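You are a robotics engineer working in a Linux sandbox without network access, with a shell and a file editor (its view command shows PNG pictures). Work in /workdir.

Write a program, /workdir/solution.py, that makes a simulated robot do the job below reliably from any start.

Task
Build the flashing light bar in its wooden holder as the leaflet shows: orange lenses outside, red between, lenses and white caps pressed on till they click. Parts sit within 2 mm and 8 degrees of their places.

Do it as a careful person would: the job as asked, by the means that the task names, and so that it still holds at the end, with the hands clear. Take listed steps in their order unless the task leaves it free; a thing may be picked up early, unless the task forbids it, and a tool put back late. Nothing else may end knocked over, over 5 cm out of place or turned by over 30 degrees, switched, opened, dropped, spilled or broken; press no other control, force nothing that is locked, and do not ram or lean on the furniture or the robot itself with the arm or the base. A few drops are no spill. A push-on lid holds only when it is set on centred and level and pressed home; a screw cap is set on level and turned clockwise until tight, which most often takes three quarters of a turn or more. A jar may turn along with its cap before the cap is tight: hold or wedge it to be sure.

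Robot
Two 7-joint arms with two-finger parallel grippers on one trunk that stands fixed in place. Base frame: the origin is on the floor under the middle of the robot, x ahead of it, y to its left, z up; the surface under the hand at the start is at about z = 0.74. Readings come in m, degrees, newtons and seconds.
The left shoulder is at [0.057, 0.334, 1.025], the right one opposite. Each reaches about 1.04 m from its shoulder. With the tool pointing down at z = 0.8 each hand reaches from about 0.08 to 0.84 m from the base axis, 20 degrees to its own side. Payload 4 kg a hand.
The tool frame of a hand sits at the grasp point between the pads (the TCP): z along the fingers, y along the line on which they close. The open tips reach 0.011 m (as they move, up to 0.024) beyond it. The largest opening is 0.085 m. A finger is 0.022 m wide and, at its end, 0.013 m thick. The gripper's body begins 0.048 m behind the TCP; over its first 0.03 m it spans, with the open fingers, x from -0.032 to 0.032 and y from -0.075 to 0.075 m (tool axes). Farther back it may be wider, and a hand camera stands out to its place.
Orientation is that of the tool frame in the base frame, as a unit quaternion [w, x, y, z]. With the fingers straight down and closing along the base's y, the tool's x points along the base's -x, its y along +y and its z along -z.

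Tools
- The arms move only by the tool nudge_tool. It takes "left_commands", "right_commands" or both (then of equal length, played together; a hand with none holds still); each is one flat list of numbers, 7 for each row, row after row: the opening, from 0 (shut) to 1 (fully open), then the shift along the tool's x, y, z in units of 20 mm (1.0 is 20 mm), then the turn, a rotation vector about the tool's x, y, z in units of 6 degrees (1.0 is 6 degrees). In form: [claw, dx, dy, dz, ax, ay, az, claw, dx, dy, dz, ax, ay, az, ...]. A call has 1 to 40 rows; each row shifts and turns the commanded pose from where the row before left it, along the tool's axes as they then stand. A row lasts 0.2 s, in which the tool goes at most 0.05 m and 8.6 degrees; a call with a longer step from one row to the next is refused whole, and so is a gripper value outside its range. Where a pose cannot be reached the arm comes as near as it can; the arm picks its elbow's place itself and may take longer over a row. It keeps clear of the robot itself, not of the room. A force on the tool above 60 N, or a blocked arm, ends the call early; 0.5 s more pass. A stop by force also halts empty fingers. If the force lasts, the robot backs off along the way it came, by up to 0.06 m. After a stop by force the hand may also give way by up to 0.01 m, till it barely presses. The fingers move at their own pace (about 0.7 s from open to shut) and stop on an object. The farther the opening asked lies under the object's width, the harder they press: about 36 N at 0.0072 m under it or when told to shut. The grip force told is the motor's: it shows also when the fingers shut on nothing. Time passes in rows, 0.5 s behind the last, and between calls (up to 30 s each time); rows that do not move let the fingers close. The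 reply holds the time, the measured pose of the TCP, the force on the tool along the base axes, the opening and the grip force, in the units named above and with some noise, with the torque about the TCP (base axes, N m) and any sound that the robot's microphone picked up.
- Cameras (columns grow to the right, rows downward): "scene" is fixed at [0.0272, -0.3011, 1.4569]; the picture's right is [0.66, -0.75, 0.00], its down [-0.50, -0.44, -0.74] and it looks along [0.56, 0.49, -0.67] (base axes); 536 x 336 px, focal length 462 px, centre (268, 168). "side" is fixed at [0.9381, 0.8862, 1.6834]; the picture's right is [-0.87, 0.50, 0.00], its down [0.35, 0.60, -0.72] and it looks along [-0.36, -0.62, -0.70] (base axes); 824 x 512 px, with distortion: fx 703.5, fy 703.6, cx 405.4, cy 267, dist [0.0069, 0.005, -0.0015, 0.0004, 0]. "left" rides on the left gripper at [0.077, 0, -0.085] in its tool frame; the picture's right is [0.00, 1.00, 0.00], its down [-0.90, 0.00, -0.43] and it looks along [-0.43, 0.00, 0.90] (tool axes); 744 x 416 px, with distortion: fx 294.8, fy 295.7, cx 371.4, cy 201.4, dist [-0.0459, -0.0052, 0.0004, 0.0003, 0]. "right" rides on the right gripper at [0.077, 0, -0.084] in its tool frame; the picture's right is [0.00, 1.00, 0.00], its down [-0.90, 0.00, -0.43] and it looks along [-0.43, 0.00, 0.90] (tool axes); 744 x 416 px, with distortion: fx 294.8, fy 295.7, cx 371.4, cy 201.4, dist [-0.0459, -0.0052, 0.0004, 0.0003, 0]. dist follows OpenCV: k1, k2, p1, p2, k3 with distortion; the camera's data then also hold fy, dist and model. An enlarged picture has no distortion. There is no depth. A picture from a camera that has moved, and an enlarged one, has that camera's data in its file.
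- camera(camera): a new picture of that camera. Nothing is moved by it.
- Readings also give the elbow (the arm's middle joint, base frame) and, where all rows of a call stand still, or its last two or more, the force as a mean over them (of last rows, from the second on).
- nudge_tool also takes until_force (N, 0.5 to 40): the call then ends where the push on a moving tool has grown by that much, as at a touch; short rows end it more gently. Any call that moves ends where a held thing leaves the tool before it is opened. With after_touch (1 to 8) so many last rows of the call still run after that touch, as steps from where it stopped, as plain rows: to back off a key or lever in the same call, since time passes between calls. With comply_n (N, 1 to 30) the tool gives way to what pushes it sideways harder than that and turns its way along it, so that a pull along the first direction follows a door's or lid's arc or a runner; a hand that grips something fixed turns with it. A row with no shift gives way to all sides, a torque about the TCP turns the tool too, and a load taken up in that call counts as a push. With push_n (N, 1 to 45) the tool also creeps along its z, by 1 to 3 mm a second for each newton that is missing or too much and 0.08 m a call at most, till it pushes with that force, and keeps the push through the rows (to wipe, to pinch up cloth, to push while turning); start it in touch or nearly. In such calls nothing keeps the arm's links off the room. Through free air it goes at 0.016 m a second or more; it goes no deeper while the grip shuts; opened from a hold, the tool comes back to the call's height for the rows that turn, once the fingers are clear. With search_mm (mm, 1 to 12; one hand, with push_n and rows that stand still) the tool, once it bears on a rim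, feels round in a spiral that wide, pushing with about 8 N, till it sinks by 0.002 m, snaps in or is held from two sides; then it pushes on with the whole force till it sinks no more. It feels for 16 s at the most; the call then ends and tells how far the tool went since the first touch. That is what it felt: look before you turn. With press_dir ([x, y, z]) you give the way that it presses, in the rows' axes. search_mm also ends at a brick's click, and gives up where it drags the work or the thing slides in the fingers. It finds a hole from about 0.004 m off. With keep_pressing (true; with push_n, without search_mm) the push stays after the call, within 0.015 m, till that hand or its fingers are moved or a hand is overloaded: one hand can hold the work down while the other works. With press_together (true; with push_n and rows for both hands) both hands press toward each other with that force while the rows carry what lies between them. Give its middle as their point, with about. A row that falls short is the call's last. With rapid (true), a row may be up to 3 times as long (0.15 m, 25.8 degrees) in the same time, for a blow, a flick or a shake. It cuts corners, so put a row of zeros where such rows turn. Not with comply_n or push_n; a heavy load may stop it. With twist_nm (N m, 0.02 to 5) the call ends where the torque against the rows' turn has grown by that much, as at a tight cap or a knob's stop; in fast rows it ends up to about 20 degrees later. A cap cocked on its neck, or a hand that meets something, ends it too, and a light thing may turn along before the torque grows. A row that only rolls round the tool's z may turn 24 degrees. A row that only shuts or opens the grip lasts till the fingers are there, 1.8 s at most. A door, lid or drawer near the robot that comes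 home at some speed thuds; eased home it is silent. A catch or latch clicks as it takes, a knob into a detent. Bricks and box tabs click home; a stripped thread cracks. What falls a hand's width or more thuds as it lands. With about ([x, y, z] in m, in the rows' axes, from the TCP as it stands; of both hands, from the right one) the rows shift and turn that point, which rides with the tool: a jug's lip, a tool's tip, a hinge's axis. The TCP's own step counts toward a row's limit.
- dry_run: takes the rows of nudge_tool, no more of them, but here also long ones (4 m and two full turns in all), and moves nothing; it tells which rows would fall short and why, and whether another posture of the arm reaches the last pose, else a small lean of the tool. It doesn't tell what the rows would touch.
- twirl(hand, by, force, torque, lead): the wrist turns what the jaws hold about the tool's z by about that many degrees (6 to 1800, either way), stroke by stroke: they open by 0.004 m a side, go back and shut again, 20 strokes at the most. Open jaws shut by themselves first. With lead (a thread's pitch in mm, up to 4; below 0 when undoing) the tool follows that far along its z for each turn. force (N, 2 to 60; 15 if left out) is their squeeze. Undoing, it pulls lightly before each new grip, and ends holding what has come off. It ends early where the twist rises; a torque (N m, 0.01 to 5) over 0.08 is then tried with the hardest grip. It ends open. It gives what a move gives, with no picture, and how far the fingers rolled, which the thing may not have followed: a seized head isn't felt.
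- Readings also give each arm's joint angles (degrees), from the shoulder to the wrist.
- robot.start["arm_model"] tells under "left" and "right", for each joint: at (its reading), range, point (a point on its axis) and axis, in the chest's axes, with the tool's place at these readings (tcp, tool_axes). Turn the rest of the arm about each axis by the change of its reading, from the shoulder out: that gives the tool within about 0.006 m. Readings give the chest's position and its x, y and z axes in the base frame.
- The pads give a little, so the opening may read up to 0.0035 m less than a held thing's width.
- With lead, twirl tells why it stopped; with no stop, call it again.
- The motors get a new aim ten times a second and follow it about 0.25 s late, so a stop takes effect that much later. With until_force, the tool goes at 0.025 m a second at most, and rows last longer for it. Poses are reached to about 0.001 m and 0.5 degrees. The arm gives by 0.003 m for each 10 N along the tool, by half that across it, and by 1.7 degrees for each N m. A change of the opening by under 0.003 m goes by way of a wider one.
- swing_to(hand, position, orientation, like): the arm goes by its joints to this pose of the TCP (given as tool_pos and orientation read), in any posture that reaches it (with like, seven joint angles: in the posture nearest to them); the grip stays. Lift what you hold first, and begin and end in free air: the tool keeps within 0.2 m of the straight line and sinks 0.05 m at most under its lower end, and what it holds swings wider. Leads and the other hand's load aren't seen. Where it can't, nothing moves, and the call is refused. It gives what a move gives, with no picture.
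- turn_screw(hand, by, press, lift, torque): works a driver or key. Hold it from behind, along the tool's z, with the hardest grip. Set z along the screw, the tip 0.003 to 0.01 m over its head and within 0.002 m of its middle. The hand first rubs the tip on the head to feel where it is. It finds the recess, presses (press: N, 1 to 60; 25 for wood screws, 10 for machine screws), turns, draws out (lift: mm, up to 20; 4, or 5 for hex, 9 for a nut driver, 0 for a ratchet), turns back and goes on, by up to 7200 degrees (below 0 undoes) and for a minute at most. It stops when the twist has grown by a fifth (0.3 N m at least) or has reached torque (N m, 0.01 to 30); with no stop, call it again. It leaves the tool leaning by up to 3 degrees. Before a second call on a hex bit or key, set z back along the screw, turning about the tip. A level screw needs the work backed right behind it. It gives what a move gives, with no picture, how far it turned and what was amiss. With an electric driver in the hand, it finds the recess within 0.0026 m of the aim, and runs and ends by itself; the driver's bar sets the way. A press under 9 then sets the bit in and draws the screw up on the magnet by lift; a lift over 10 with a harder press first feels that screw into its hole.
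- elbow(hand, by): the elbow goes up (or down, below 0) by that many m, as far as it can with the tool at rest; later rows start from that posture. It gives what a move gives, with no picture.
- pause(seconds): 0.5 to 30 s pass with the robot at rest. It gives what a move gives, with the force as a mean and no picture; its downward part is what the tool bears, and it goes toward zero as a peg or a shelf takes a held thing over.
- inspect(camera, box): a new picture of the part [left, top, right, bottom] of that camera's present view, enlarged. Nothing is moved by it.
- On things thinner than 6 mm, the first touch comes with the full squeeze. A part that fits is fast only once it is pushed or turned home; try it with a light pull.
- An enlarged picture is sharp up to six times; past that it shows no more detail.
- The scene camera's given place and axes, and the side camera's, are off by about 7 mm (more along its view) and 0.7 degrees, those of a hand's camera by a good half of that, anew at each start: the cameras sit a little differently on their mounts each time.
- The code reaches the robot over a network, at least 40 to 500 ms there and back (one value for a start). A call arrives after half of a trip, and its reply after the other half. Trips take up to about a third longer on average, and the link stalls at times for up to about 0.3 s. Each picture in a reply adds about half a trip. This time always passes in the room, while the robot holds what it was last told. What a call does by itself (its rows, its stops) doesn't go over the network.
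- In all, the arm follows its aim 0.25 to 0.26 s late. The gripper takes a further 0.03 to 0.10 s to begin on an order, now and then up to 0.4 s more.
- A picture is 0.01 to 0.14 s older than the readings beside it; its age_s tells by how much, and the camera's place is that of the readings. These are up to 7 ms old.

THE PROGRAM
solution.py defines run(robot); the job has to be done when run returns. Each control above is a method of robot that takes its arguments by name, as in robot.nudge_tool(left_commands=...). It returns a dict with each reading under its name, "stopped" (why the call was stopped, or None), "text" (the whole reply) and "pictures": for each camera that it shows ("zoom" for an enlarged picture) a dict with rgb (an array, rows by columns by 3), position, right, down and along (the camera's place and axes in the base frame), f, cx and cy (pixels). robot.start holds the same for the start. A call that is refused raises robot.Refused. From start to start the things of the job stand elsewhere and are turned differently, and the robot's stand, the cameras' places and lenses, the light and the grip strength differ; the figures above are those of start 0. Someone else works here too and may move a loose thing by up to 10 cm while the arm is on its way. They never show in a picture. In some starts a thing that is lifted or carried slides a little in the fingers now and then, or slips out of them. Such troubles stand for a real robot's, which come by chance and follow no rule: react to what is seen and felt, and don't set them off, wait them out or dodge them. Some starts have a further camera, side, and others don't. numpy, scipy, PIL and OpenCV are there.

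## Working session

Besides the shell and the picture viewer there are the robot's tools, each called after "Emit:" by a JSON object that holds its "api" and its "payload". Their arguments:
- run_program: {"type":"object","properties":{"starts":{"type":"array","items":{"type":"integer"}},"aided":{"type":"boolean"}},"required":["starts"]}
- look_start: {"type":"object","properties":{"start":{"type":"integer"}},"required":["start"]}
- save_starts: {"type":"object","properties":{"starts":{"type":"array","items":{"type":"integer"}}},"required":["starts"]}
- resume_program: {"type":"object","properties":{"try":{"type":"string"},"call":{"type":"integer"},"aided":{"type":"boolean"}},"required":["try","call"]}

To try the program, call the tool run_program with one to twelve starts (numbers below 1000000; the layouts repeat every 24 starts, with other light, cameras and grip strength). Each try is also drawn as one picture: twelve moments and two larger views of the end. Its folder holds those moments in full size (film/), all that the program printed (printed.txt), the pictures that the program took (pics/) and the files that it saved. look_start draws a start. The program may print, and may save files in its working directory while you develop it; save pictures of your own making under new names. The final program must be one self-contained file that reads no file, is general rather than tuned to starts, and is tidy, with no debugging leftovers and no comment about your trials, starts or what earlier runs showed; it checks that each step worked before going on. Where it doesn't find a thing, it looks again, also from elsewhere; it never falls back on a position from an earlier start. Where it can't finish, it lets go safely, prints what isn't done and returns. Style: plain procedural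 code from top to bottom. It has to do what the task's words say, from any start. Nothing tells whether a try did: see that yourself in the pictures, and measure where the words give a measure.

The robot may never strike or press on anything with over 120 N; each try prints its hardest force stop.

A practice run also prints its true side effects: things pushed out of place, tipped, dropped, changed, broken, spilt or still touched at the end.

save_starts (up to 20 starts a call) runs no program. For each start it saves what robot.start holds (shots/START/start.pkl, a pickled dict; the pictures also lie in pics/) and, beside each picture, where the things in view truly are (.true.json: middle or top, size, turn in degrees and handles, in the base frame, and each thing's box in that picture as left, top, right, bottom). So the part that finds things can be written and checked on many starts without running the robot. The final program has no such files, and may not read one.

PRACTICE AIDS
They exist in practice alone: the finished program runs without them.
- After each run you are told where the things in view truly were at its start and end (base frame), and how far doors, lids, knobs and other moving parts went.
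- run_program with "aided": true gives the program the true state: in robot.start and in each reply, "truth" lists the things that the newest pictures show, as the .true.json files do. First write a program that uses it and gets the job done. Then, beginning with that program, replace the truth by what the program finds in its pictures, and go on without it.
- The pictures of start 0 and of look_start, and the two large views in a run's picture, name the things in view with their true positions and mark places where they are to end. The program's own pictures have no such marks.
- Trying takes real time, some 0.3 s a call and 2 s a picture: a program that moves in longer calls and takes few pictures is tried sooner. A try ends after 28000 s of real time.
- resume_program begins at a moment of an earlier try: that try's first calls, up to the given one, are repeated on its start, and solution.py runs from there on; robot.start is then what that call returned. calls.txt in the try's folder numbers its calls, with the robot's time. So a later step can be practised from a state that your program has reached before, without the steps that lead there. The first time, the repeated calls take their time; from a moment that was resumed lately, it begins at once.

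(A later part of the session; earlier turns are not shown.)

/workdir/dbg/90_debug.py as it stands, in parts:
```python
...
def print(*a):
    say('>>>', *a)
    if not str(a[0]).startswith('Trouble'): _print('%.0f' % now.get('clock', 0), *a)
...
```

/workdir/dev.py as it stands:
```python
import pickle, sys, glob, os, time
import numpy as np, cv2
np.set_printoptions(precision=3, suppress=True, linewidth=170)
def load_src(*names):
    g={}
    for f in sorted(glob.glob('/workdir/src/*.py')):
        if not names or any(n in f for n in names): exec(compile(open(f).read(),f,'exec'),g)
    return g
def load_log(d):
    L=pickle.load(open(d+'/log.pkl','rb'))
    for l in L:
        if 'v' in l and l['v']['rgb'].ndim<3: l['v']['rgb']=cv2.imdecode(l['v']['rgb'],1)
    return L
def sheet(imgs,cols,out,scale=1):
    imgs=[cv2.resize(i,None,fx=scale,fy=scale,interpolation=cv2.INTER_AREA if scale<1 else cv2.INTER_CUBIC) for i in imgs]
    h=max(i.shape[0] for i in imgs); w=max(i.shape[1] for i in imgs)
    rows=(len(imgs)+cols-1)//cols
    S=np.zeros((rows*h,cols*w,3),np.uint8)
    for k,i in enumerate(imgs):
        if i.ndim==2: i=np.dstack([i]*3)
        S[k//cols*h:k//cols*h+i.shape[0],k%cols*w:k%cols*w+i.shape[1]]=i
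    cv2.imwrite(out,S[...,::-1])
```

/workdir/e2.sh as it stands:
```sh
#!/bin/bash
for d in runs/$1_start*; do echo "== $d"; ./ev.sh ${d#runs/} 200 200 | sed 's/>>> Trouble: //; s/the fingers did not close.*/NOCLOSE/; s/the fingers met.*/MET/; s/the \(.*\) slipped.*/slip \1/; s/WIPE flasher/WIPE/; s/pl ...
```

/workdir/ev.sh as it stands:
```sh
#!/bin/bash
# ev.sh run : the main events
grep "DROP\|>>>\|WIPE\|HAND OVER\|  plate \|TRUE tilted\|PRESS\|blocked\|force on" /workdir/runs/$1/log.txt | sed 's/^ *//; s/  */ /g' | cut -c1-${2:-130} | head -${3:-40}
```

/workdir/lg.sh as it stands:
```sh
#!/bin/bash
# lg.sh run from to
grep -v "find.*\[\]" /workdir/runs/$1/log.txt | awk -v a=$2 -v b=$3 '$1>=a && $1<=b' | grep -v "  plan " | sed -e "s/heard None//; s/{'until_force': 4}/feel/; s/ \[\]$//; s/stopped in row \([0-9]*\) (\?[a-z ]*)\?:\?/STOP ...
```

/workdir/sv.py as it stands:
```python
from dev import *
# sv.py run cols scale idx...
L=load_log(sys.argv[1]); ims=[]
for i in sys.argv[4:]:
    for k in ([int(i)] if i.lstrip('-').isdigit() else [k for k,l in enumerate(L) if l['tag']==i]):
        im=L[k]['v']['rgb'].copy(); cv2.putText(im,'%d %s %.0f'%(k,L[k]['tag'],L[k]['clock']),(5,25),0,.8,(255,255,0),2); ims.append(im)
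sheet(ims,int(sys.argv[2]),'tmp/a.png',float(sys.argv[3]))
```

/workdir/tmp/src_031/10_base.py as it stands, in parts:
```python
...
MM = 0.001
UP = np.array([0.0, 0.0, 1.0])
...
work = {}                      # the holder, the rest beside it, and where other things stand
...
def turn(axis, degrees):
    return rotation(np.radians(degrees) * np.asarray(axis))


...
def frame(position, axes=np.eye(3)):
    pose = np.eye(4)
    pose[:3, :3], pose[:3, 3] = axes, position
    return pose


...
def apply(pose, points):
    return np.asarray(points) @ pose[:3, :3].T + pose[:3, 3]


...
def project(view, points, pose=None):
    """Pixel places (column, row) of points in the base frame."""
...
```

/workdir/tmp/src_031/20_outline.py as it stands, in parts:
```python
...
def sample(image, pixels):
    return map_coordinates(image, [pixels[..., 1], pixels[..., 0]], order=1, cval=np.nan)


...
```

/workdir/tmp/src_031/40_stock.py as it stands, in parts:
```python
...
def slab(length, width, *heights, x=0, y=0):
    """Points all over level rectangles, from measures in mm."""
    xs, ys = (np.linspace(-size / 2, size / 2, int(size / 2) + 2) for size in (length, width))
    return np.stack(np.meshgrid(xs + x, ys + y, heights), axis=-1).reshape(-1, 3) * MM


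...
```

Emit:
{"api": "run_program", "payload": {"starts": [120,121,122,123,124,125,126,127,128,129,130,131], "aided": true}}

```text
start 120: the program ran to its end; ended at 528 s after 232 calls; force stops 0; side effects: none; picture: runs/032_start120/film.png
truly, at the start (base frame, m): flasher unit middle [0.513, -0.011, 0.743], turned 75.0 degrees; flasher unit middle [0.511, 0.308, 0.743], turned 83.0 degrees; flasher unit middle [0.579, 0.31, 0.743], turned -54.0 degrees; flasher unit middle [0.689, 0.218, 0.743], turned -155.0 degrees; black front cover middle [0.674, 0.064, 0.748], turned 83.0 degrees; white post cap middle [0.519, 0.255, 0.747], turned -63.0 degrees; white post cap middle [0.552, 0.267, 0.747], turned -91.0 degrees; orange lens middle [0.461, -0.085, 0.75], turned -69.0 degrees; red lens middle [0.436, 0.006, 0.75], turned -78.0 degrees; red lens middle [0.638, -0.157, 0.75], turned -104.0 degrees; orange lens middle [0.541, -0.137, 0.75], turned -85.0 degrees; spacer sleeve middle [0.63, 0.358, 0.756], turned -90.0 degrees; teal round cell middle [0.55, 0.395, 0.751], turned -90.0 degrees; teal round cell middle [0.5, 0.395, 0.751], turned -90.0 degrees; spacer sleeve middle [0.63, 0.405, 0.756], turned -90.0 degrees; red signal lamp middle [0.44, 0.41, 0.752], turned -89.0 degrees
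truly, at the end (base frame, m): flasher unit middle [0.576, -0.016, 0.757], turned -90.0 degrees; flasher unit middle [0.575, 0.08, 0.757], turned -90.0 degrees; flasher unit middle [0.576, 0.128, 0.757], turned -90.0 degrees; flasher unit middle [0.576, 0.032, 0.757], turned -90.0 degrees; black front cover middle [0.576, 0.055, 0.762], turned 90.0 degrees; white post cap middle [0.576, 0.158, 0.777], turned -78.0 degrees; white post cap middle [0.576, -0.048, 0.777], turned -92.0 degrees; orange lens middle [0.576, 0.127, 0.774], turned -73.0 degrees; red lens middle [0.576, 0.079, 0.774], turned -137.0 degrees; red lens middle [0.576, 0.031, 0.774], turned -101.0 degrees; orange lens middle [0.576, -0.017, 0.774], turned -82.0 degrees; grey back plate middle [0.576, 0.055, 0.763], turned -90.0 degrees; yellow t-shirt middle [0.529, -0.375, 0.778]; spacer sleeve middle [0.63, 0.358, 0.756], turned -90.0 degrees; grey basket middle [0.62, -0.38, 0.77], turned -90.0 degrees; teal round cell middle [0.55, 0.395, 0.751], turned -90.0 degrees
522 The light bar is built.
527 verdict GOOD

start 121: the program ran to its end; ended at 797 s after 346 calls; force stops 0; side effects: none; picture: runs/032_start121/film.png
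truly, at the start (base frame, m): flasher unit middle [0.539, 0.255, 0.743], turned 26.0 degrees; flasher unit middle [0.851, 0.136, 0.743], turned -32.0 degrees; flasher unit middle [0.523, 0.209, 0.743], turned 5.0 degrees; flasher unit middle [0.52, -0.007, 0.743], turned 136.0 degrees; black front cover middle [0.826, -0.095, 0.748], turned -82.0 degrees; white post cap middle [0.738, 0.08, 0.747], turned -61.0 degrees; white post cap middle [0.757, 0.12, 0.747], turned -129.0 degrees; orange lens middle [0.558, -0.186, 0.75], turned -96.0 degrees; red lens middle [0.573, -0.122, 0.75], turned 62.0 degrees; red lens middle [0.705, -0.209, 0.75], turned -86.0 degrees; orange lens middle [0.551, -0.266, 0.75], turned -79.0 degrees; red signal lamp middle [0.54, 0.31, 0.752], turned -89.0 degrees; teal round cell middle [0.6, 0.295, 0.751], turned -90.0 degrees; green signal lamp middle [0.54, 0.36, 0.752], turned -85.0 degrees; teal round cell middle [0.65, 0.295, 0.751], turned -90.0 degrees; yellow t-shirt middle [0.629, -0.475, 0.778]
truly, at the end (base frame, m): flasher unit middle [0.675, 0.027, 0.757], turned -90.0 degrees; flasher unit middle [0.675, -0.02, 0.757], turned -89.0 degrees; flasher unit middle [0.675, -0.117, 0.757], turned -90.0 degrees; flasher unit middle [0.676, -0.069, 0.757], turned -90.0 degrees; black front cover middle [0.675, -0.045, 0.762], turned -90.0 degrees; white post cap middle [0.675, 0.058, 0.777], turned -76.0 degrees; white post cap middle [0.676, -0.148, 0.777], turned -129.0 degrees; orange lens middle [0.675, 0.027, 0.774], turned -153.0 degrees; red lens middle [0.675, -0.069, 0.774], turned 59.0 degrees; red lens middle [0.675, -0.021, 0.774], turned -82.0 degrees; orange lens middle [0.676, -0.117, 0.774], turned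 -82.0 degrees; grey back plate middle [0.675, -0.045, 0.763], turned -90.0 degrees; blue relay middle [0.547, 0.412, 0.758], turned -95.0 degrees; green signal lamp middle [0.54, 0.36, 0.752], turned -85.0 degrees; yellow fuse carrier middle [0.547, 0.46, 0.752], turned -86.0 degrees; brown probe block middle [0.547, 0.505, 0.752], turned -92.0 degrees
793 The light bar is built.
797 verdict GOOD

start 122: the program ran to its end; ended at 518 s after 242 calls; force stops 0; side effects: none; picture: runs/032_start122/film.png
truly, at the start (base frame, m): flasher unit middle [0.518, 0.27, 0.755], turned 34.0 degrees; flasher unit middle [0.681, 0.263, 0.743], turned -14.0 degrees; flasher unit middle [0.765, 0.257, 0.743], turned 37.0 degrees; flasher unit middle [0.589, 0.365, 0.743], turned -176.0 degrees; black front cover middle [0.749, 0.082, 0.748], turned 82.0 degrees; white post cap middle [0.588, 0.325, 0.747], turned -56.0 degrees; white post cap middle [0.63, 0.268, 0.747], turned -79.0 degrees; orange lens middle [0.515, -0.041, 0.75], turned -75.0 degrees; red lens middle [0.505, 0.038, 0.75], turned 67.0 degrees; red lens middle [0.696, -0.079, 0.75], turned 133.0 degrees; orange lens middle [0.484, -0.111, 0.75], turned -64.0 degrees; red signal lamp middle [0.49, 0.46, 0.752], turned -89.0 degrees; teal round cell middle [0.551, 0.445, 0.751], turned -90.0 degrees; green signal lamp middle [0.49, 0.51, 0.752], turned -85.0 degrees; teal round cell middle [0.6, 0.445, 0.751], turned -90.0 degrees; blue relay middle [0.497, 0.562, 0.758], turned -95.0 degrees
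truly, at the end (base frame, m): flasher unit middle [0.625, 0.081, 0.757], turned -90.0 degrees; flasher unit middle [0.625, 0.177, 0.757], turned -90.0 degrees; flasher unit middle [0.625, 0.032, 0.757], turned -90.0 degrees; flasher unit middle [0.625, 0.129, 0.757], turned -90.0 degrees; black front cover middle [0.625, 0.105, 0.762], turned 90.0 degrees; white post cap middle [0.625, 0.208, 0.777], turned -56.0 degrees; white post cap middle [0.626, 0.002, 0.777], turned -79.0 degrees; orange lens middle [0.625, 0.177, 0.774], turned -82.0 degrees; red lens middle [0.625, 0.129, 0.774], turned 52.0 degrees; red lens middle [0.625, 0.081, 0.774], turned 134.0 degrees; orange lens middle [0.625, 0.033, 0.774], turned -37.0 degrees; grey back plate middle [0.625, 0.105, 0.763], turned -90.0 degrees; yellow t-shirt middle [0.579, -0.325, 0.778]; leaflet middle [0.914, 0.142, 0.873], turned -93.0 degrees; spacer sleeve middle [0.68, 0.408, 0.756], turned -90.0 degrees; teal round cell middle [0.6, 0.445, 0.751], turned -90.0 degrees
514 The light bar is built.
518 verdict GOOD

start 123: the program ran to its end; ended at 542 s after 244 calls; force stops 0; side effects: none; picture: runs/032_start123/film.png
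truly, at the start (base frame, m): flasher unit middle [0.66, 0.309, 0.743], turned 148.0 degrees; flasher unit middle [0.548, 0.121, 0.743], turned -180.0 degrees; flasher unit middle [0.487, 0.352, 0.743], turned -161.0 degrees; flasher unit middle [0.739, 0.169, 0.743], turned 11.0 degrees; black front cover middle [0.712, 0.013, 0.748], turned -93.0 degrees; white post cap middle [0.596, 0.277, 0.747], turned -102.0 degrees; white post cap middle [0.687, 0.182, 0.747], turned -79.0 degrees; orange lens middle [0.519, -0.065, 0.75], turned -106.0 degrees; red lens middle [0.512, 0.005, 0.75], turned -78.0 degrees; red lens middle [0.696, -0.162, 0.75], turned -66.0 degrees; orange lens middle [0.596, -0.149, 0.75], turned -89.0 degrees; grey back plate middle [0.625, 0.055, 0.763], turned -90.0 degrees; teal round cell middle [0.55, 0.395, 0.751], turned -90.0 degrees; red signal lamp middle [0.49, 0.41, 0.752], turned -89.0 degrees; green signal lamp middle [0.49, 0.46, 0.752], turned -85.0 degrees; teal round cell middle [0.6, 0.395, 0.751], turned -90.0 degrees
truly, at the end (base frame, m): flasher unit middle [0.625, 0.031, 0.757], turned -89.0 degrees; flasher unit middle [0.625, 0.079, 0.757], turned -90.0 degrees; flasher unit middle [0.626, 0.127, 0.757], turned -90.0 degrees; flasher unit middle [0.626, -0.017, 0.757], turned -90.0 degrees; black front cover middle [0.625, 0.055, 0.762], turned -90.0 degrees; white post cap middle [0.626, 0.158, 0.777], turned -106.0 degrees; white post cap middle [0.625, -0.048, 0.777], turned -153.0 degrees; orange lens middle [0.626, 0.127, 0.774], turned -109.0 degrees; red lens middle [0.625, 0.079, 0.774], turned -74.0 degrees; red lens middle [0.625, 0.031, 0.774], turned -64.0 degrees; orange lens middle [0.625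, -0.017, 0.774], turned -92.0 degrees; grey back plate middle [0.625, 0.055, 0.763], turned -90.0 degrees; yellow t-shirt middle [0.579, -0.375, 0.778]; spacer sleeve middle [0.68, 0.358, 0.756], turned -90.0 degrees; leaflet middle [0.922, 0.054, 0.873], turned -101.0 degrees; teal round cell middle [0.6, 0.395, 0.751], turned -90.0 degrees
537 The light bar is built.
541 verdict GOOD

start 124: the program ran to its end; ended at 663 s after 272 calls; force stops 0; side effects: none; picture: runs/032_start124/film.png
truly, at the start (base frame, m): flasher unit middle [0.74, 0.177, 0.743], turned 24.0 degrees; flasher unit middle [0.585, 0.251, 0.743], turned 156.0 degrees; flasher unit middle [0.539, 0.142, 0.746], turned 64.0 degrees; flasher unit middle [0.661, 0.27, 0.743], turned -129.0 degrees; black front cover middle [0.74, 0.023, 0.748], turned -85.0 degrees; white post cap middle [0.581, 0.301, 0.747], turned -81.0 degrees; white post cap middle [0.759, 0.315, 0.747], turned 55.0 degrees; orange lens middle [0.528, -0.032, 0.75], turned -114.0 degrees; red lens middle [0.529, 0.057, 0.75], turned -78.0 degrees; red lens middle [0.61, -0.097, 0.75], turned -91.0 degrees; orange lens middle [0.49, -0.11, 0.75], turned -95.0 degrees; yellow t-shirt middle [0.579, -0.325, 0.778]; grey back plate middle [0.625, 0.105, 0.763], turned -90.0 degrees; red signal lamp middle [0.49, 0.46, 0.752], turned -89.0 degrees; teal round cell middle [0.55, 0.445, 0.751], turned -90.0 degrees; grey basket middle [0.67, -0.33, 0.77], turned -90.0 degrees
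truly, at the end (base frame, m): flasher unit middle [0.625, 0.177, 0.757], turned -90.0 degrees; flasher unit middle [0.626, 0.129, 0.757], turned -90.0 degrees; flasher unit middle [0.626, 0.033, 0.757], turned -90.0 degrees; flasher unit middle [0.625, 0.081, 0.757], turned -90.0 degrees; black front cover middle [0.626, 0.105, 0.762], turned -90.0 degrees; white post cap middle [0.625, 0.208, 0.777], turned -80.0 degrees; white post cap middle [0.626, 0.002, 0.777], turned 60.0 degrees; orange lens middle [0.626, 0.177, 0.774], turned -112.0 degrees; red lens middle [0.626, 0.129, 0.774], turned -82.0 degrees; red lens middle [0.626, 0.081, 0.774], turned -91.0 degrees; orange lens middle [0.626, 0.033, 0.774], turned -64.0 degrees; grey back plate middle [0.625, 0.105, 0.763], turned -90.0 degrees; yellow t-shirt middle [0.579, -0.325, 0.778]; leaflet middle [0.901, 0.136, 0.873], turned -88.0 degrees; spacer sleeve middle [0.68, 0.408, 0.756], turned -90.0 degrees; teal round cell middle [0.6, 0.445, 0.751], turned -90.0 degrees
658 The light bar is built.
662 verdict GOOD

start 125: the program ran to its end; ended at 619 s after 272 calls; force stops 0; side effects: none; picture: runs/032_start125/film.png
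truly, at the start (base frame, m): flasher unit middle [0.423, 0.167, 0.743], turned 149.0 degrees; flasher unit middle [0.477, 0.281, 0.752], turned 136.0 degrees; flasher unit middle [0.47, 0.097, 0.745], turned -167.0 degrees; flasher unit middle [0.689, 0.197, 0.743], turned 119.0 degrees; black front cover middle [0.669, 0.039, 0.748], turned -94.0 degrees; white post cap middle [0.562, 0.299, 0.747], turned 172.0 degrees; white post cap middle [0.707, 0.269, 0.747], turned -107.0 degrees; orange lens middle [0.484, -0.046, 0.75], turned -85.0 degrees; red lens middle [0.436, 0.046, 0.75], turned -91.0 degrees; red lens middle [0.589, -0.101, 0.75], turned 146.0 degrees; orange lens middle [0.427, -0.064, 0.75], turned -87.0 degrees; teal round cell middle [0.501, 0.445, 0.751], turned -90.0 degrees; grey back plate middle [0.575, 0.105, 0.763], turned -90.0 degrees; teal round cell middle [0.55, 0.445, 0.751], turned -90.0 degrees; red signal lamp middle [0.44, 0.46, 0.752], turned -89.0 degrees; spacer sleeve middle [0.63, 0.408, 0.756], turned -90.0 degrees
truly, at the end (base frame, m): flasher unit middle [0.576, 0.032, 0.757], turned -90.0 degrees; flasher unit middle [0.575, 0.08, 0.757], turned -90.0 degrees; flasher unit middle [0.575, 0.129, 0.757], turned -90.0 degrees; flasher unit middle [0.575, 0.177, 0.757], turned -90.0 degrees; black front cover middle [0.576, 0.104, 0.762], turned -90.0 degrees; white post cap middle [0.576, 0.208, 0.777], turned 171.0 degrees; white post cap middle [0.576, 0.002, 0.777], turned -107.0 degrees; orange lens middle [0.576, 0.176, 0.774], turned -83.0 degrees; red lens middle [0.576, 0.128, 0.774], turned -149.0 degrees; red lens middle [0.576, 0.08, 0.774], turned 143.0 degrees; orange lens middle [0.576, 0.032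, 0.774], turned -164.0 degrees; grey back plate middle [0.576, 0.105, 0.763], turned -90.0 degrees; yellow t-shirt middle [0.529, -0.325, 0.778]; leaflet middle [0.862, 0.152, 0.873], turned -96.0 degrees; spacer sleeve middle [0.63, 0.408, 0.756], turned -90.0 degrees; grey basket middle [0.62, -0.33, 0.77], turned -90.0 degrees
615 The light bar is built.
619 verdict GOOD

start 126: the program ran to its end; ended at 548 s after 242 calls; force stops 0; side effects: none; picture: runs/032_start126/film.png
truly, at the start (base frame, m): flasher unit middle [0.563, -0.017, 0.743], turned -24.0 degrees; flasher unit middle [0.59, 0.137, 0.743], turned -42.0 degrees; flasher unit middle [0.757, 0.117, 0.743], turned 54.0 degrees; flasher unit middle [0.489, 0.174, 0.743], turned -145.0 degrees; black front cover middle [0.743, -0.105, 0.748], turned -88.0 degrees; white post cap middle [0.711, 0.119, 0.747], turned -55.0 degrees; white post cap middle [0.59, 0.073, 0.747], turned -89.0 degrees; orange lens middle [0.504, -0.195, 0.75], turned -104.0 degrees; red lens middle [0.519, -0.112, 0.75], turned -119.0 degrees; red lens middle [0.671, -0.298, 0.75], turned 155.0 degrees; orange lens middle [0.556, -0.304, 0.75], turned -119.0 degrees; teal round cell middle [0.55, 0.245, 0.751], turned -90.0 degrees; red signal lamp middle [0.49, 0.26, 0.752], turned -89.0 degrees; teal round cell middle [0.6, 0.245, 0.751], turned -90.0 degrees; spacer sleeve middle [0.68, 0.208, 0.756], turned -90.0 degrees; green signal lamp middle [0.49, 0.31, 0.752], turned -85.0 degrees
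truly, at the end (base frame, m): flasher unit middle [0.626, -0.167, 0.757], turned -90.0 degrees; flasher unit middle [0.625, -0.07, 0.757], turned -90.0 degrees; flasher unit middle [0.625, -0.118, 0.757], turned -90.0 degrees; flasher unit middle [0.626, -0.022, 0.757], turned -90.0 degrees; black front cover middle [0.625, -0.094, 0.762], turned -90.0 degrees; white post cap middle [0.625, 0.008, 0.777], turned -55.0 degrees; white post cap middle [0.626, -0.198, 0.777], turned -89.0 degrees; orange lens middle [0.625, -0.166, 0.774], turned -108.0 degrees; red lens middle [0.625, -0.118, 0.774], turned -121.0 degrees; red lens middle [0.625, -0.07, 0.774], turned 159.0 degrees; orange lens middle [0.625, -0.022, 0.774], turned -114.0 degrees; grey back plate middle [0.625, -0.095, 0.763], turned -90.0 degrees; blue relay middle [0.497, 0.362, 0.758], turned -95.0 degrees; yellow fuse carrier middle [0.497, 0.41, 0.752], turned -86.0 degrees; brown probe block middle [0.497, 0.455, 0.752], turned -92.0 degrees; green signal lamp middle [0.49, 0.31, 0.752], turned -85.0 degrees
543 The light bar is built.
547 verdict GOOD

start 127: the program ran to its end; ended at 544 s after 274 calls; force stops 0; side effects: none; picture: runs/032_start127/film.png
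truly, at the start (base frame, m): flasher unit middle [0.606, 0.36, 0.743], turned -37.0 degrees; flasher unit middle [0.602, 0.013, 0.743], turned -69.0 degrees; flasher unit middle [0.506, 0.269, 0.743], turned 158.0 degrees; flasher unit middle [0.631, 0.311, 0.743], turned 14.0 degrees; black front cover middle [0.772, 0.075, 0.748], turned 81.0 degrees; white post cap middle [0.774, 0.292, 0.747], turned -67.0 degrees; white post cap middle [0.774, 0.223, 0.747], turned -105.0 degrees; orange lens middle [0.535, -0.024, 0.75], turned -89.0 degrees; red lens middle [0.553, 0.072, 0.75], turned -101.0 degrees; red lens middle [0.659, -0.111, 0.75], turned -115.0 degrees; orange lens middle [0.582, -0.088, 0.75], turned -114.0 degrees; red signal lamp middle [0.54, 0.46, 0.752], turned -89.0 degrees; green signal lamp middle [0.54, 0.51, 0.752], turned -85.0 degrees; teal round cell middle [0.601, 0.445, 0.751], turned -90.0 degrees; blue relay middle [0.547, 0.562, 0.758], turned -95.0 degrees; teal round cell middle [0.65, 0.445, 0.751], turned -90.0 degrees
truly, at the end (base frame, m): flasher unit middle [0.676, 0.177, 0.757], turned -90.0 degrees; flasher unit middle [0.675, 0.128, 0.757], turned -90.0 degrees; flasher unit middle [0.675, 0.032, 0.757], turned -90.0 degrees; flasher unit middle [0.675, 0.081, 0.757], turned -90.0 degrees; black front cover middle [0.676, 0.104, 0.762], turned 90.0 degrees; white post cap middle [0.676, 0.207, 0.777], turned -68.0 degrees; white post cap middle [0.676, 0.001, 0.777], turned -105.0 degrees; orange lens middle [0.676, 0.176, 0.774], turned -145.0 degrees; red lens middle [0.676, 0.128, 0.774], turned -105.0 degrees; red lens middle [0.676, 0.08, 0.774], turned -121.0 degrees; orange lens middle [0.676, 0.032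, 0.774], turned -116.0 degrees; grey back plate middle [0.676, 0.104, 0.763], turned -90.0 degrees; yellow t-shirt middle [0.629, -0.325, 0.778]; spacer sleeve middle [0.73, 0.408, 0.756], turned -90.0 degrees; leaflet middle [0.98, 0.173, 0.873], turned -84.0 degrees; teal round cell middle [0.65, 0.445, 0.751], turned -90.0 degrees
540 The light bar is built.
544 verdict GOOD

start 128: the program ran to its end; ended at 527 s after 266 calls; force stops 0; side effects: none; picture: runs/032_start128/film.png
truly, at the start (base frame, m): flasher unit middle [0.505, 0.128, 0.753], turned -8.0 degrees; flasher unit middle [0.651, 0.166, 0.743], turned 95.0 degrees; flasher unit middle [0.455, 0.025, 0.743], turned -19.0 degrees; flasher unit middle [0.73, 0.127, 0.743], turned -178.0 degrees; black front cover middle [0.75, -0.091, 0.748], turned -110.0 degrees; white post cap middle [0.75, 0.083, 0.747], turned -122.0 degrees; white post cap middle [0.587, 0.141, 0.747], turned -60.0 degrees; orange lens middle [0.483, -0.181, 0.75], turned -94.0 degrees; red lens middle [0.541, -0.097, 0.75], turned -30.0 degrees; red lens middle [0.628, -0.252, 0.75], turned 121.0 degrees; orange lens middle [0.512, -0.26, 0.75], turned -102.0 degrees; teal round cell middle [0.55, 0.295, 0.751], turned -90.0 degrees; red signal lamp middle [0.49, 0.31, 0.752], turned -89.0 degrees; teal round cell middle [0.6, 0.295, 0.751], turned -90.0 degrees; spacer sleeve middle [0.68, 0.258, 0.756], turned -90.0 degrees; grey back plate middle [0.625, -0.045, 0.763], turned -90.0 degrees
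truly, at the end (base frame, m): flasher unit middle [0.626, -0.116, 0.757], turned -90.0 degrees; flasher unit middle [0.625, -0.02, 0.757], turned -90.0 degrees; flasher unit middle [0.626, -0.068, 0.757], turned -90.0 degrees; flasher unit middle [0.626, 0.028, 0.757], turned -90.0 degrees; black front cover middle [0.626, -0.044, 0.762], turned -90.0 degrees; white post cap middle [0.626, -0.148, 0.777], turned -116.0 degrees; white post cap middle [0.626, 0.058, 0.777], turned -59.0 degrees; orange lens middle [0.626, 0.028, 0.774], turned -22.0 degrees; red lens middle [0.626, -0.068, 0.774], turned -31.0 degrees; red lens middle [0.626, -0.02, 0.774], turned 122.0 degrees; orange lens middle [0.626, -0.116, 0.774], turned -104.0 degrees; grey back plate middle [0.626, -0.045, 0.763], turned -90.0 degrees; blue relay middle [0.497, 0.412, 0.758], turned -95.0 degrees; yellow fuse carrier middle [0.497, 0.46, 0.752], turned -86.0 degrees; green signal lamp middle [0.49, 0.36, 0.752], turned -85.0 degrees; brown probe block middle [0.497, 0.505, 0.752], turned -92.0 degrees
523 The light bar is built.
526 verdict GOOD

start 129: the program ran to its end; ended at 1324 s after 564 calls; force stops 0; side effects: none; picture: runs/032_start129/film.png
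truly, at the start (base frame, m): flasher unit middle [0.726, 0.15, 0.743], turned -4.0 degrees; flasher unit middle [0.592, 0.04, 0.745], turned -36.0 degrees; flasher unit middle [0.644, 0.24, 0.743], turned 33.0 degrees; flasher unit middle [0.692, 0.219, 0.743], turned -92.0 degrees; black front cover middle [0.821, 0.054, 0.748], turned -105.0 degrees; white post cap middle [0.616, 0.147, 0.747], turned -114.0 degrees; white post cap middle [0.656, 0.175, 0.747], turned -61.0 degrees; orange lens middle [0.561, -0.139, 0.75], turned -88.0 degrees; red lens middle [0.584, -0.039, 0.75], turned -97.0 degrees; red lens middle [0.717, -0.16, 0.75], turned -78.0 degrees; orange lens middle [0.55, -0.221, 0.75], turned -95.0 degrees; red signal lamp middle [0.54, 0.36, 0.752], turned -89.0 degrees; green signal lamp middle [0.54, 0.41, 0.752], turned -85.0 degrees; teal round cell middle [0.6, 0.345, 0.751], turned -90.0 degrees; blue relay middle [0.547, 0.462, 0.758], turned -95.0 degrees; grey back plate middle [0.675, 0.005, 0.763], turned -90.0 degrees
truly, at the end (base frame, m): flasher unit middle [0.676, -0.068, 0.757], turned -90.0 degrees; flasher unit middle [0.676, -0.02, 0.757], turned -90.0 degrees; flasher unit middle [0.676, 0.076, 0.757], turned -90.0 degrees; flasher unit middle [0.676, 0.028, 0.757], turned -90.0 degrees; black front cover middle [0.764, 0.127, 0.748], turned -88.0 degrees; white post cap middle [0.616, 0.147, 0.747], turned -114.0 degrees; white post cap middle [0.656, 0.175, 0.747], turned -61.0 degrees; orange lens middle [0.561, -0.139, 0.75], turned -88.0 degrees; red lens middle [0.584, -0.039, 0.75], turned -97.0 degrees; red lens middle [0.717, -0.16, 0.75], turned -78.0 degrees; orange lens middle [0.55, -0.221, 0.75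], turned -95.0 degrees; grey back plate middle [0.675, 0.004, 0.763], turned -90.0 degrees; yellow t-shirt middle [0.629, -0.425, 0.778]; spacer sleeve middle [0.731, 0.308, 0.756], turned -90.0 degrees; teal round cell middle [0.65, 0.345, 0.751], turned -90.0 degrees; teal round cell middle [0.6, 0.345, 0.751], turned -90.0 degrees
1319 Not done: cover, cap, cap, orange lens, red lens, red lens, orange lens
1323 verdict [('cover', 0), ('cap', -104), ('cap', 104), ('orange lens', -72), ('red lens', -24), ('red lens', 24), ('orange lens', 72)]

start 130: the program ran to its end; ended at 477 s after 232 calls; force stops 0; side effects: none; picture: runs/032_start130/film.png
truly, at the start (base frame, m): flasher unit middle [0.406, 0.093, 0.743], turned 118.0 degrees; flasher unit middle [0.514, 0.301, 0.743], turned 26.0 degrees; flasher unit middle [0.443, 0.349, 0.743], turned -14.0 degrees; flasher unit middle [0.645, 0.219, 0.743], turned -117.0 degrees; black front cover middle [0.649, -0.074, 0.748], turned 93.0 degrees; white post cap middle [0.597, 0.234, 0.747], turned 133.0 degrees; white post cap middle [0.525, 0.285, 0.747], turned -59.0 degrees; orange lens middle [0.489, -0.088, 0.75], turned -89.0 degrees; red lens middle [0.47, -0.029, 0.75], turned -94.0 degrees; red lens middle [0.568, -0.15, 0.75], turned -135.0 degrees; orange lens middle [0.453, -0.162, 0.75], turned -74.0 degrees; teal round cell middle [0.5, 0.395, 0.751], turned -90.0 degrees; teal round cell middle [0.55, 0.395, 0.751], turned -90.0 degrees; red signal lamp middle [0.44, 0.41, 0.752], turned -89.0 degrees; spacer sleeve middle [0.63, 0.358, 0.756], turned -90.0 degrees; spacer sleeve middle [0.63, 0.405, 0.756], turned -90.0 degrees
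truly, at the end (base frame, m): flasher unit middle [0.575, 0.031, 0.757], turned -90.0 degrees; flasher unit middle [0.575, -0.017, 0.757], turned -90.0 degrees; flasher unit middle [0.575, 0.127, 0.757], turned -90.0 degrees; flasher unit middle [0.575, 0.079, 0.757], turned -90.0 degrees; black front cover middle [0.574, 0.055, 0.762], turned 90.0 degrees; white post cap middle [0.575, -0.048, 0.777], turned 133.0 degrees; white post cap middle [0.575, 0.158, 0.777], turned -58.0 degrees; orange lens middle [0.575, 0.127, 0.774], turned -90.0 degrees; red lens middle [0.574, 0.031, 0.774], turned -91.0 degrees; red lens middle [0.574, 0.079, 0.774], turned -133.0 degrees; orange lens middle [0.574, -0.017, 0.774], turned -74.0 degrees; grey back plate middle [0.575, 0.055, 0.763], turned -90.0 degrees; yellow t-shirt middle [0.529, -0.375, 0.778]; grey basket middle [0.62, -0.38, 0.77], turned -90.0 degrees; spacer sleeve middle [0.63, 0.358, 0.756], turned -90.0 degrees; teal round cell middle [0.55, 0.395, 0.751], turned -90.0 degrees
473 The light bar is built.
477 verdict GOOD

start 131: the program ran to its end; ended at 642 s after 305 calls; force stops 0; side effects: none; picture: runs/032_start131/film.png
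truly, at the start (base frame, m): flasher unit middle [0.586, 0.259, 0.743], turned 163.0 degrees; flasher unit middle [0.505, 0.27, 0.743], turned 140.0 degrees; flasher unit middle [0.741, 0.072, 0.743], turned -167.0 degrees; flasher unit middle [0.581, 0.34, 0.743], turned 55.0 degrees; black front cover middle [0.669, 0.12, 0.748], turned -93.0 degrees; white post cap middle [0.565, 0.295, 0.747], turned -90.0 degrees; white post cap middle [0.727, 0.194, 0.747], turned -102.0 degrees; orange lens middle [0.446, -0.027, 0.75], turned -105.0 degrees; red lens middle [0.477, 0.057, 0.75], turned -70.0 degrees; red lens middle [0.619, -0.101, 0.75], turned -95.0 degrees; orange lens middle [0.549, -0.096, 0.75], turned -126.0 degrees; teal round cell middle [0.501, 0.445, 0.751], turned -90.0 degrees; teal round cell middle [0.55, 0.445, 0.751], turned -90.0 degrees; red signal lamp middle [0.44, 0.46, 0.752], turned -89.0 degrees; spacer sleeve middle [0.63, 0.408, 0.756], turned -90.0 degrees; yellow t-shirt middle [0.529, -0.325, 0.778]
truly, at the end (base frame, m): flasher unit middle [0.575, 0.129, 0.757], turned -90.0 degrees; flasher unit middle [0.575, 0.082, 0.757], turned -90.0 degrees; flasher unit middle [0.575, 0.033, 0.757], turned -90.0 degrees; flasher unit middle [0.575, 0.177, 0.757], turned -90.0 degrees; black front cover middle [0.576, 0.106, 0.762], turned -90.0 degrees; white post cap middle [0.576, 0.208, 0.777], turned -91.0 degrees; white post cap middle [0.575, 0.002, 0.777], turned -42.0 degrees; orange lens middle [0.576, 0.178, 0.774], turned -107.0 degrees; red lens middle [0.576, 0.13, 0.774], turned -67.0 degrees; red lens middle [0.576, 0.082, 0.774], turned -93.0 degrees; orange lens middle [0.576, 0.034, 0.774], turned -120.0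 degrees; grey back plate middle [0.576, 0.105, 0.763], turned -90.0 degrees; yellow t-shirt middle [0.529, -0.325, 0.778]; spacer sleeve middle [0.63, 0.408, 0.756], turned -90.0 degrees; grey basket middle [0.62, -0.33, 0.77], turned -90.0 degrees; teal round cell middle [0.55, 0.445, 0.751], turned -90.0 degrees
638 The light bar is built.
642 verdict GOOD
```

```bash
cd /workdir; ./e2.sh 032 500
```

```text
== runs/032_start120
522 >>> The light bar is built.;527 >>> verdict GOOD;

== runs/032_start121
212 the flasher sits askew in the fingers;232 P+;701 the orange lens is not where it was seen;792 >>> The light bar is built.;796 >>> verdict GOOD;

== runs/032_start122
513 >>> The light bar is built.;517 >>> verdict GOOD;

== runs/032_start123
368 slip cap;537 >>> The light bar is built.;541 >>> verdict GOOD;

== runs/032_start124
137 the flasher is not where it was seen;141 P+;316 slip flasher;323 P+;658 >>> The light bar is built.;662 >>> verdict GOOD;

== runs/032_start125
219 NOCLOSE;227 P+;368 MET;377 P+;614 >>> The light bar is built.;618 >>> verdict GOOD;

== runs/032_start126
542 >>> The light bar is built.;547 >>> verdict GOOD;

== runs/032_start127
539 >>> The light bar is built.;543 >>> verdict GOOD;

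== runs/032_start128
0 T41;362 the cap is not where it was seen;522 >>> The light bar is built.;526 >>> verdict GOOD;

== runs/032_start129
117 the flasher is not where it was seen;123 P+;187 MET;193 P+;218 MET;230 P+;250 MET;257 P+;282 MET;294 P+;497 MET;505 P+;526 slip cover;546 NOCLOSE;552 P+;567 the cover is not where it was seen;577 P+;593 the cover is not where it was seen;599 P+;615 WIPE cover [0.4 -0.2 -0.7];636 WIPE cover [-1.4 0.1 -1.8];647 WIPE cover [-0.6 0.3 -1.6];665 WIPE cover [6.2 0.3 -0.8];682 WIPE cover [-2.4 0.6 -1.7];695 WIPE cover [5.9 0.2 -0.6];707 WIPE cover [-1.8 -0.0 -1.5];736 NOCLOSE;742 P+;757 the cover is

== runs/032_start130
473 >>> The light bar is built.;477 >>> verdict GOOD;

== runs/032_start131
150 the flasher sits askew in the fingers;168 P+;637 >>> The light bar is built.;641 >>> verdict GOOD;
```

```bash
cd /workdir; ./e2.sh 032 1700 | grep -A1 start129 | cut -c500-; ./lg.sh 032_start129 478 620 150 | grep -v "SEEN\|part-goal\|PLATE\| plate\|view_holder" | head -48
```

```text
s not where it was seen;767 P+;774 WIPE cover [1.4 -0.4 0.7];788 WIPE cover [-2.1 0.5 -1.9];807 WIPE cover [6.2 -1.2 -1.0];824 WIPE cover [-2.8 0.0 -2.2];835 WIPE cover [-1.9 -0.2 -1.6];847 WIPE cover [6.5 -0.3 -0.3];857 WIPE cover [-1.4 -0.6 -1.6];889 the cover is not where it was seen;898 P+;911 WIPE cover [0.4 0.6 -0.2];953 the cover is not where it was seen;960 P+;975 WIPE cover [0.3 -0.7 -0.4];995 WIPE cover [-1.5 -0.1 -2.0];1014 the cover is not where it was seen;1019 WIPE cover [1.6 0.3 0.5];1048 P+;1050 WIPE cover [-2.2 -0.2 -2.5];1062 WIPE cover [-1.7 -0.2 -2.2];1076 WIPE cover [-1.1 -0.6 -1.3];1094 WIPE cover [-2.6 -0.6 -1.7];1112 WIPE cover [-1.6 0.0 -1.4];1123 WIPE cover [-0.6 0.1 -2.2];1157 NOCLOSE;1162 P+;1186 NOCLOSE;1196 P+;1206 there is no room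 to grip the cover;1212 P+;1214 WIPE cover [0.7 1.2 -0.2];1244 NOCLOSE;1249 P+;1272 NOCLOSE;1282 P+;1303 NOCLOSE;1308 P+;1319 >>> Not done: cover, cap, cap, orange lens, red lens, red lens, orange lens;1323 >>> verdict [('cover', 0), ('cap', -104), ('cap', 104), ('orange lens', -72), ('red lens', -24), ('red lens', 24), ('orange lens', 72)];
481.3 find flasher ['[-0.4 71.5 13.5] y-90 t1 q0.87'] t 0.8
481.3 find flasher ['[-0.7 23.3 13.6] y-90 t1 q0.87'] t 0.7
481.3 find flasher ['[-1.0 -25.0 13.4] y-90 t0 q0.86'] t 0.6
481.3 find flasher ['[-1.1 -72.8 13.4] y-90 t0 q0.83'] t 0.6
491.1 look #42 look_again
491.1 find cover ['[146.3 49.5 -0.5] y-105 t0 q1.00'] t 0.7
491.1 TAKE cover left
495.3 L feel miss [-2.5 0.9 2.4] F [0.4, 0.7, 0.0] w 35.3/0N STOP7
496.6 L feel miss [-5.3 1.9 13.7] F [0.1, 0.5, 0.2] w 35.3/0N STOP3
497.6 look #43 look_again
497.6 find cover ['[150.2 49.4 -0.3] y-104 t0 q1.00', '[137.2 -4.4 0.1] y-104 t0 q0.82', '[163.3 103.4 0.1] y-104 t0 q0.81'] t 0.9
497.6 >>> Trouble: the fingers met something on the way to the cover
508.2 find flasher ['[-0.0 71.5 13.4] y-90 t1 q0.87'] t 1.0
508.2 find flasher ['[-0.4 23.3 13.5] y-90 t1 q0.87'] t 0.5
508.2 find flasher ['[-0.9 -25.0 13.7] y-90 t1 q0.86'] t 0.6
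508.2 find flasher ['[-1.1 -72.7 13.6] y-90 t1 q0.83'] t 0.7
514.1 look #46 look_again
514.1 find cover ['[150.7 48.6 -0.4] y-103 t0 q0.99'] t 0.5
514.1 TAKE cover left
518.1 L feel miss [0.2 -0.4 -0.6] F [-0.6, 0.6, -0.1] w 35.6/0N 
519.3 L feel miss [0.9 -0.3 0.2] F [0.7, -0.2, -0.8] w 35.6/0N 
520.5 L {} miss [-0.1 0.0 -0.2] F [0.1, 0.2, 0.7] w 17.6/37N 
521.8 took w 17.6 grip [5.6 0.1 26.9]
521.8 carry 85 to [77.2 122.0 27.5] yaw -0 lean 22
526.0 L feel miss [0.9 -0.6 17.4] F [0.1, -0.3, 0.6] w 0.0/31N STOP4
526.0 >>> Trouble: the cover slipped out of the fingers
528.6 look #47 survey
528.6 find cover ['[90.6 122.9 -0.4] y-88 t1 q0.99', '[-0.1 0.7 0.2] y-90 t0 q0.94', '[3.1 50.8 7.3] y-90 t16 q0.72', '[88.3 177.9 0.2] y-88 t1 q0.63'
537.2 look #48 look_again
537.2 find cover ['[-0.3 -2.7 0.9] y-90 t0 q0.92'] t 0.4
537.2 TAKE cover left
541.1 L feel miss [-0.7 1.9 -1.9] F [-0.5, 0.2, 0.0] w 79.5/0N 
542.3 L feel miss [0.4 -0.4 -0.4] F [-0.2, -0.4, 1.0] w 79.5/0N 
543.7 L {} miss [0.3 -0.6 3.4] F [-0.4, 0.2, 3.6] w 26.9/38N 
546.7 look #49 look_again
546.7 find cover ['[0.6 -1.9 0.7] y-90 t0 q0.94'] t 0.7
546.7 >>> Trouble: the fingers did not close on the cover as they should
554.8 find flasher ['[1.4 71.5 13.7] y-90 t1 q0.87'] t 0.7
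554.8 find flasher ['[1.1 23.3 13.7] y-90 t1 q0.87'] t 0.5
554.8 find flasher ['[1.3 -25.0 13.7] y-90 t0 q0.86'] t 0.5
554.8 find flasher ['[1.2 -72.6 13.7] y-90 t0 q0.83'] t 0.5
567.2 look #52 look_again
567.2 >>> Trouble: the cover is not where it was seen
579.9 find flasher ['[1.3 71.4 13.7] y-90 t1 q0.87'] t 0.7
579.9 find flasher ['[1.0 23.2 13.6] y-90 t1 q0.87'] t 0.9
579.9 find flasher ['[0.9 -25.0 14.2] y-90 t1 q0.86'] t 0.8
579.9 find flasher ['[1.2 -72.8 13.5] y-90 t1 q0.83'] t 0.7
586.1 look #55 survey
```

```bash
cd /workdir; cat > t13.py <<'E'
from dev import *
g=load_src(); globals().update({k:g[k] for k in 'frame turn UP MM apply slab project sample'.split()})
pts=np.vstack([slab(200,4,0,y=y) for y in (-20,20)])
for d in sorted(glob.glob('runs/03[2]_start*')+glob.glob('runs/02[78]_start*')):
    try: L=load_log(d); H=pickle.load(open(d+'/work.pkl','rb'))['holder']
    except: continue
    R={'cover':[],'plate':[]}
    for l in L[10:]:
        if l['tag'] not in('survey','view_holder','review'): continue
        v=l['v']; im=v['rgb'].astype('f4').max(-1); im[g['hidden'](v)>0]=np.nan
        C=[t for t in l['truth'] or [] if 'cover' in t['name']]
        on=C and np.linalg.norm(np.array(C[0]['centre'][:2])-H[:2,3])<.06
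        for n,P in ([('cover',frame(np.array(C[0]['centre'])+UP*.008,turn(UP,C[0]['yaw'])))] if C and C[0]['tilt']<4 else [])+([] if on else [('plate',g['above'](H,14))]):
            s=sample(im,project(v,apply(P,pts)))
            if np.isfinite(s).mean()>.8: R[n].append(int(np.nanmedian(s)))
    print(d[-3:],*['%s %d..%d'%(n,min(r),max(r)) for n,r in R.items() if r],end=' | ')
E
python t13.py; echo; ./lg.sh 032_start129 170 320 120 | grep -v "SEEN\|part-goal\|PLATE\| plate\|view_holder\|look #" | head -24; grep -B1 TAKE runs/032_start129/log.txt | awk '$1>170 && $1<320' | grep plan | cut -c1-120; python sv.py runs/032_start129 3 .55 19 20 22 26 47 48
```

```text
t72 cover 52..76 plate 168..172 | t73 cover 53..53 plate 137..158 | t75 cover 48..59 plate 151..151 | t77 cover 50..79 plate 156..163 | t78 cover 51..79 plate 158..179 | t81 cover 50..75 plate 151..165 | t74 cover 49..49 plate 146..169 | t76 cover 45..76 plate 152..175 | t79 cover 47..83 plate 151..164 | t80 cover 50..76 plate 168..170 | t82 cover 55..86 plate 172..189 | t83 cover 43..77 plate 136..174 | t97 | 120 cover 47..77 plate 157..157 | 121 cover 49..67 plate 147..147 | 122 cover 48..77 plate 151..151 | 123 cover 46..81 plate 151..151 | 124 cover 45..74 plate 151..161 | 125 cover 44..72 plate 145..162 | 126 cover 49..77 plate 155..155 | 127 cover 49..78 plate 152..152 | 128 cover 49..75 plate 158..158 | 129 cover 48..52 plate 126..154 | 130 cover 48..82 plate 155..155 | 131 cover 49..86 plate 154..162 | 
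171.0 fitted
179.4 find flasher ['[15.9 306.3 -1.3] y-90 t1 q0.83'] t 1.3
179.4 TAKE flasher left
184.9 L feel miss [1.1 -1.1 -1.5] F [-0.1, 0.4, 1.4] w 30.0/0N 
186.5 L feel miss [0.2 0.0 5.2] F [-0.4, 0.0, 0.2] w 30.0/0N STOP4
187.5 find flasher ['[15.8 306.0 -0.7] y-90 t1 q0.84'] t 1.1
187.5 >>> Trouble: the fingers met something on the way to the flasher
210.7 find flasher ['[14.9 305.7 -0.3] y-90 t0 q0.82'] t 1.1
210.7 TAKE flasher left
216.0 L feel miss [0.1 -0.1 -0.2] F [-0.4, -0.6, -0.5] w 29.6/0N 
217.5 L feel miss [-0.2 -0.4 5.1] F [-0.6, -0.3, 0.5] w 29.6/0N STOP4
218.5 find flasher ['[14.5 305.3 -0.2] y-90 t0 q0.81'] t 1.2
218.5 >>> Trouble: the fingers met something on the way to the flasher
242.2 find flasher ['[15.7 305.9 -0.6] y-90 t0 q0.83'] t 1.2
242.2 TAKE flasher left
248.2 L feel miss [0.4 0.4 -2.1] F [1.1, -0.6, -0.1] w 29.7/0N 
249.8 L feel miss [0.8 0.3 5.3] F [0.1, -0.2, 0.9] w 30.1/0N STOP4
250.8 find flasher ['[15.8 305.8 -0.6] y-90 t1 q0.84'] t 1.2
250.8 >>> Trouble: the fingers met something on the way to the flasher
274.1 find flasher ['[14.9 305.5 -0.4] y-90 t0 q0.81'] t 0.9
274.1 TAKE flasher left
279.8 L feel miss [0.4 1.3 0.1] F [0.0, 0.3, -0.5] w 30.5/0N 
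281.3 L feel miss [0.9 0.0 5.3] F [0.0, 0.3, -0.1] w 30.5/0N STOP4
282.3 find flasher ['[15.2 305.7 0.0] y-90 t1 q0.81'] t 1.1
 179.4   plan flasher [15.9 305.7 0.0] t 0.8 left cost 5.8 yaw 90 lean 0 w 21.0/30.0 z 24.7 seat -0.024
 210.7   plan flasher [15.0 305.7 0.0] t 0.7 left cost 7.3 yaw 270 lean 0 w 21.0/30.0 z 24.7 seat -0.024
 242.2   plan flasher [15.7 305.6 0.0] t 1.4 left cost 12.8 yaw 90 lean 0 w 21.0/30.0 z 24.7 seat -0.024
 274.1   plan flasher [15.0 305.7 0.0] t 1.4 left cost 14.3 yaw 270 lean 0 w 21.0/30.0 z 24.7 seat -0.024
 305.2   plan flasher [15.2 306.0 0.0] t 1.0 left cost 15.6 yaw 180 lean 0 w 34.0/43.0 z 23.7 seat None
```

View /workdir/tmp/a.png

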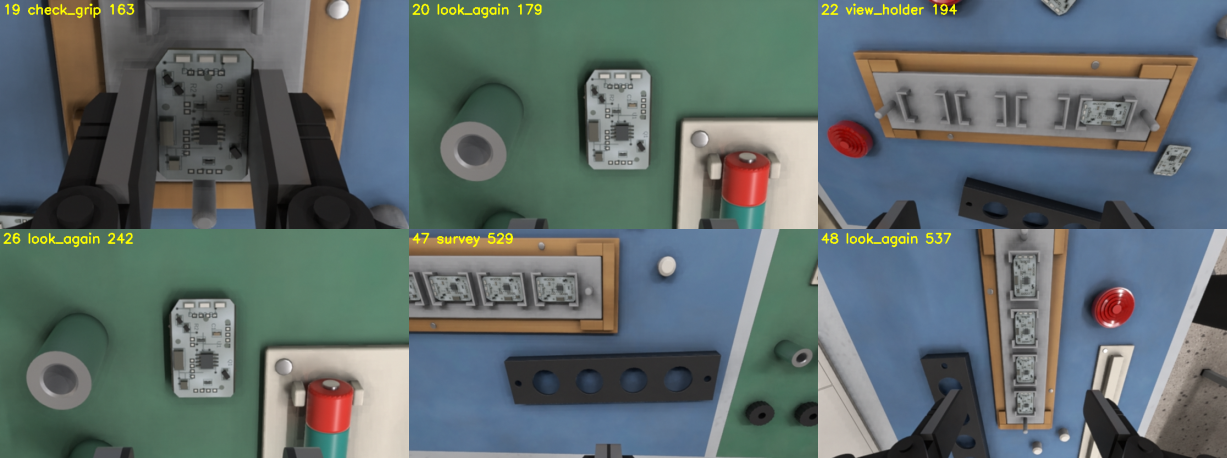

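```bash
cd /workdir; cat > t13.py <<'E'
from dev import *
g=load_src(); globals().update({k:g[k] for k in 'frame turn UP MM apply slab project sample'.split()})
pts=g['OUTLINES']['cover'][0]*[.8,.8,1]; R=[];B=[]
for d in sorted(glob.glob('runs/03[2]_start*')+glob.glob('runs/02[5678]_start*')):
    try: L=load_log(d); H=pickle.load(open(d+'/work.pkl','rb'))['holder']
    except: continue
    for k,l in enumerate(L):
        v=l['v']; im=v['rgb'].astype('f4').max(-1); im[g['hidden'](v)>0]=np.nan
        C=[t for t in l['truth'] or [] if 'cover' in t['name']]
        if C and C[0]['tilt']<4 and k>9 and l['tag'] in('look_again','survey','view_holder','review'):
            P=frame(np.array(C[0]['centre'])-UP*.008,turn(UP,C[0]['yaw']))
            s=sample(im,project(v,apply(P,pts))); b=sample(g['channel'](v,g['black']),project(v,apply(P,pts)))
            if np.isfinite(s).mean()>.9: R.append((int(np.sort(s)[3]),round(float(np.sort(b)[4]),3),d[5:],k))
print(len(R),sorted(R)[-6:]); print(sorted(R,key=lambda r:r[1])[:8])
E
python t13.py
```

```text
175 [(79, -2.97, '028_start79', 29), (79, -2.958, '032_start123', 27), (80, -2.967, '032_start130', 34), (80, -2.958, '032_start125', 34), (82, -2.952, '028_start83', 34), (85, -2.953, '028_start82', 40)]
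[(54, -3.011, '025_start50', 14), (55, -3.006, '025_start28', 27), (63, -3.003, '025_start28', 28), (63, -2.987, '025_start32', 25), (55, -2.987, '032_start131', 39), (59, -2.986, '025_start49', 26), (52, -2.98, '032_start131', 31), (66, -2.977, '028_start82', 38)]
```

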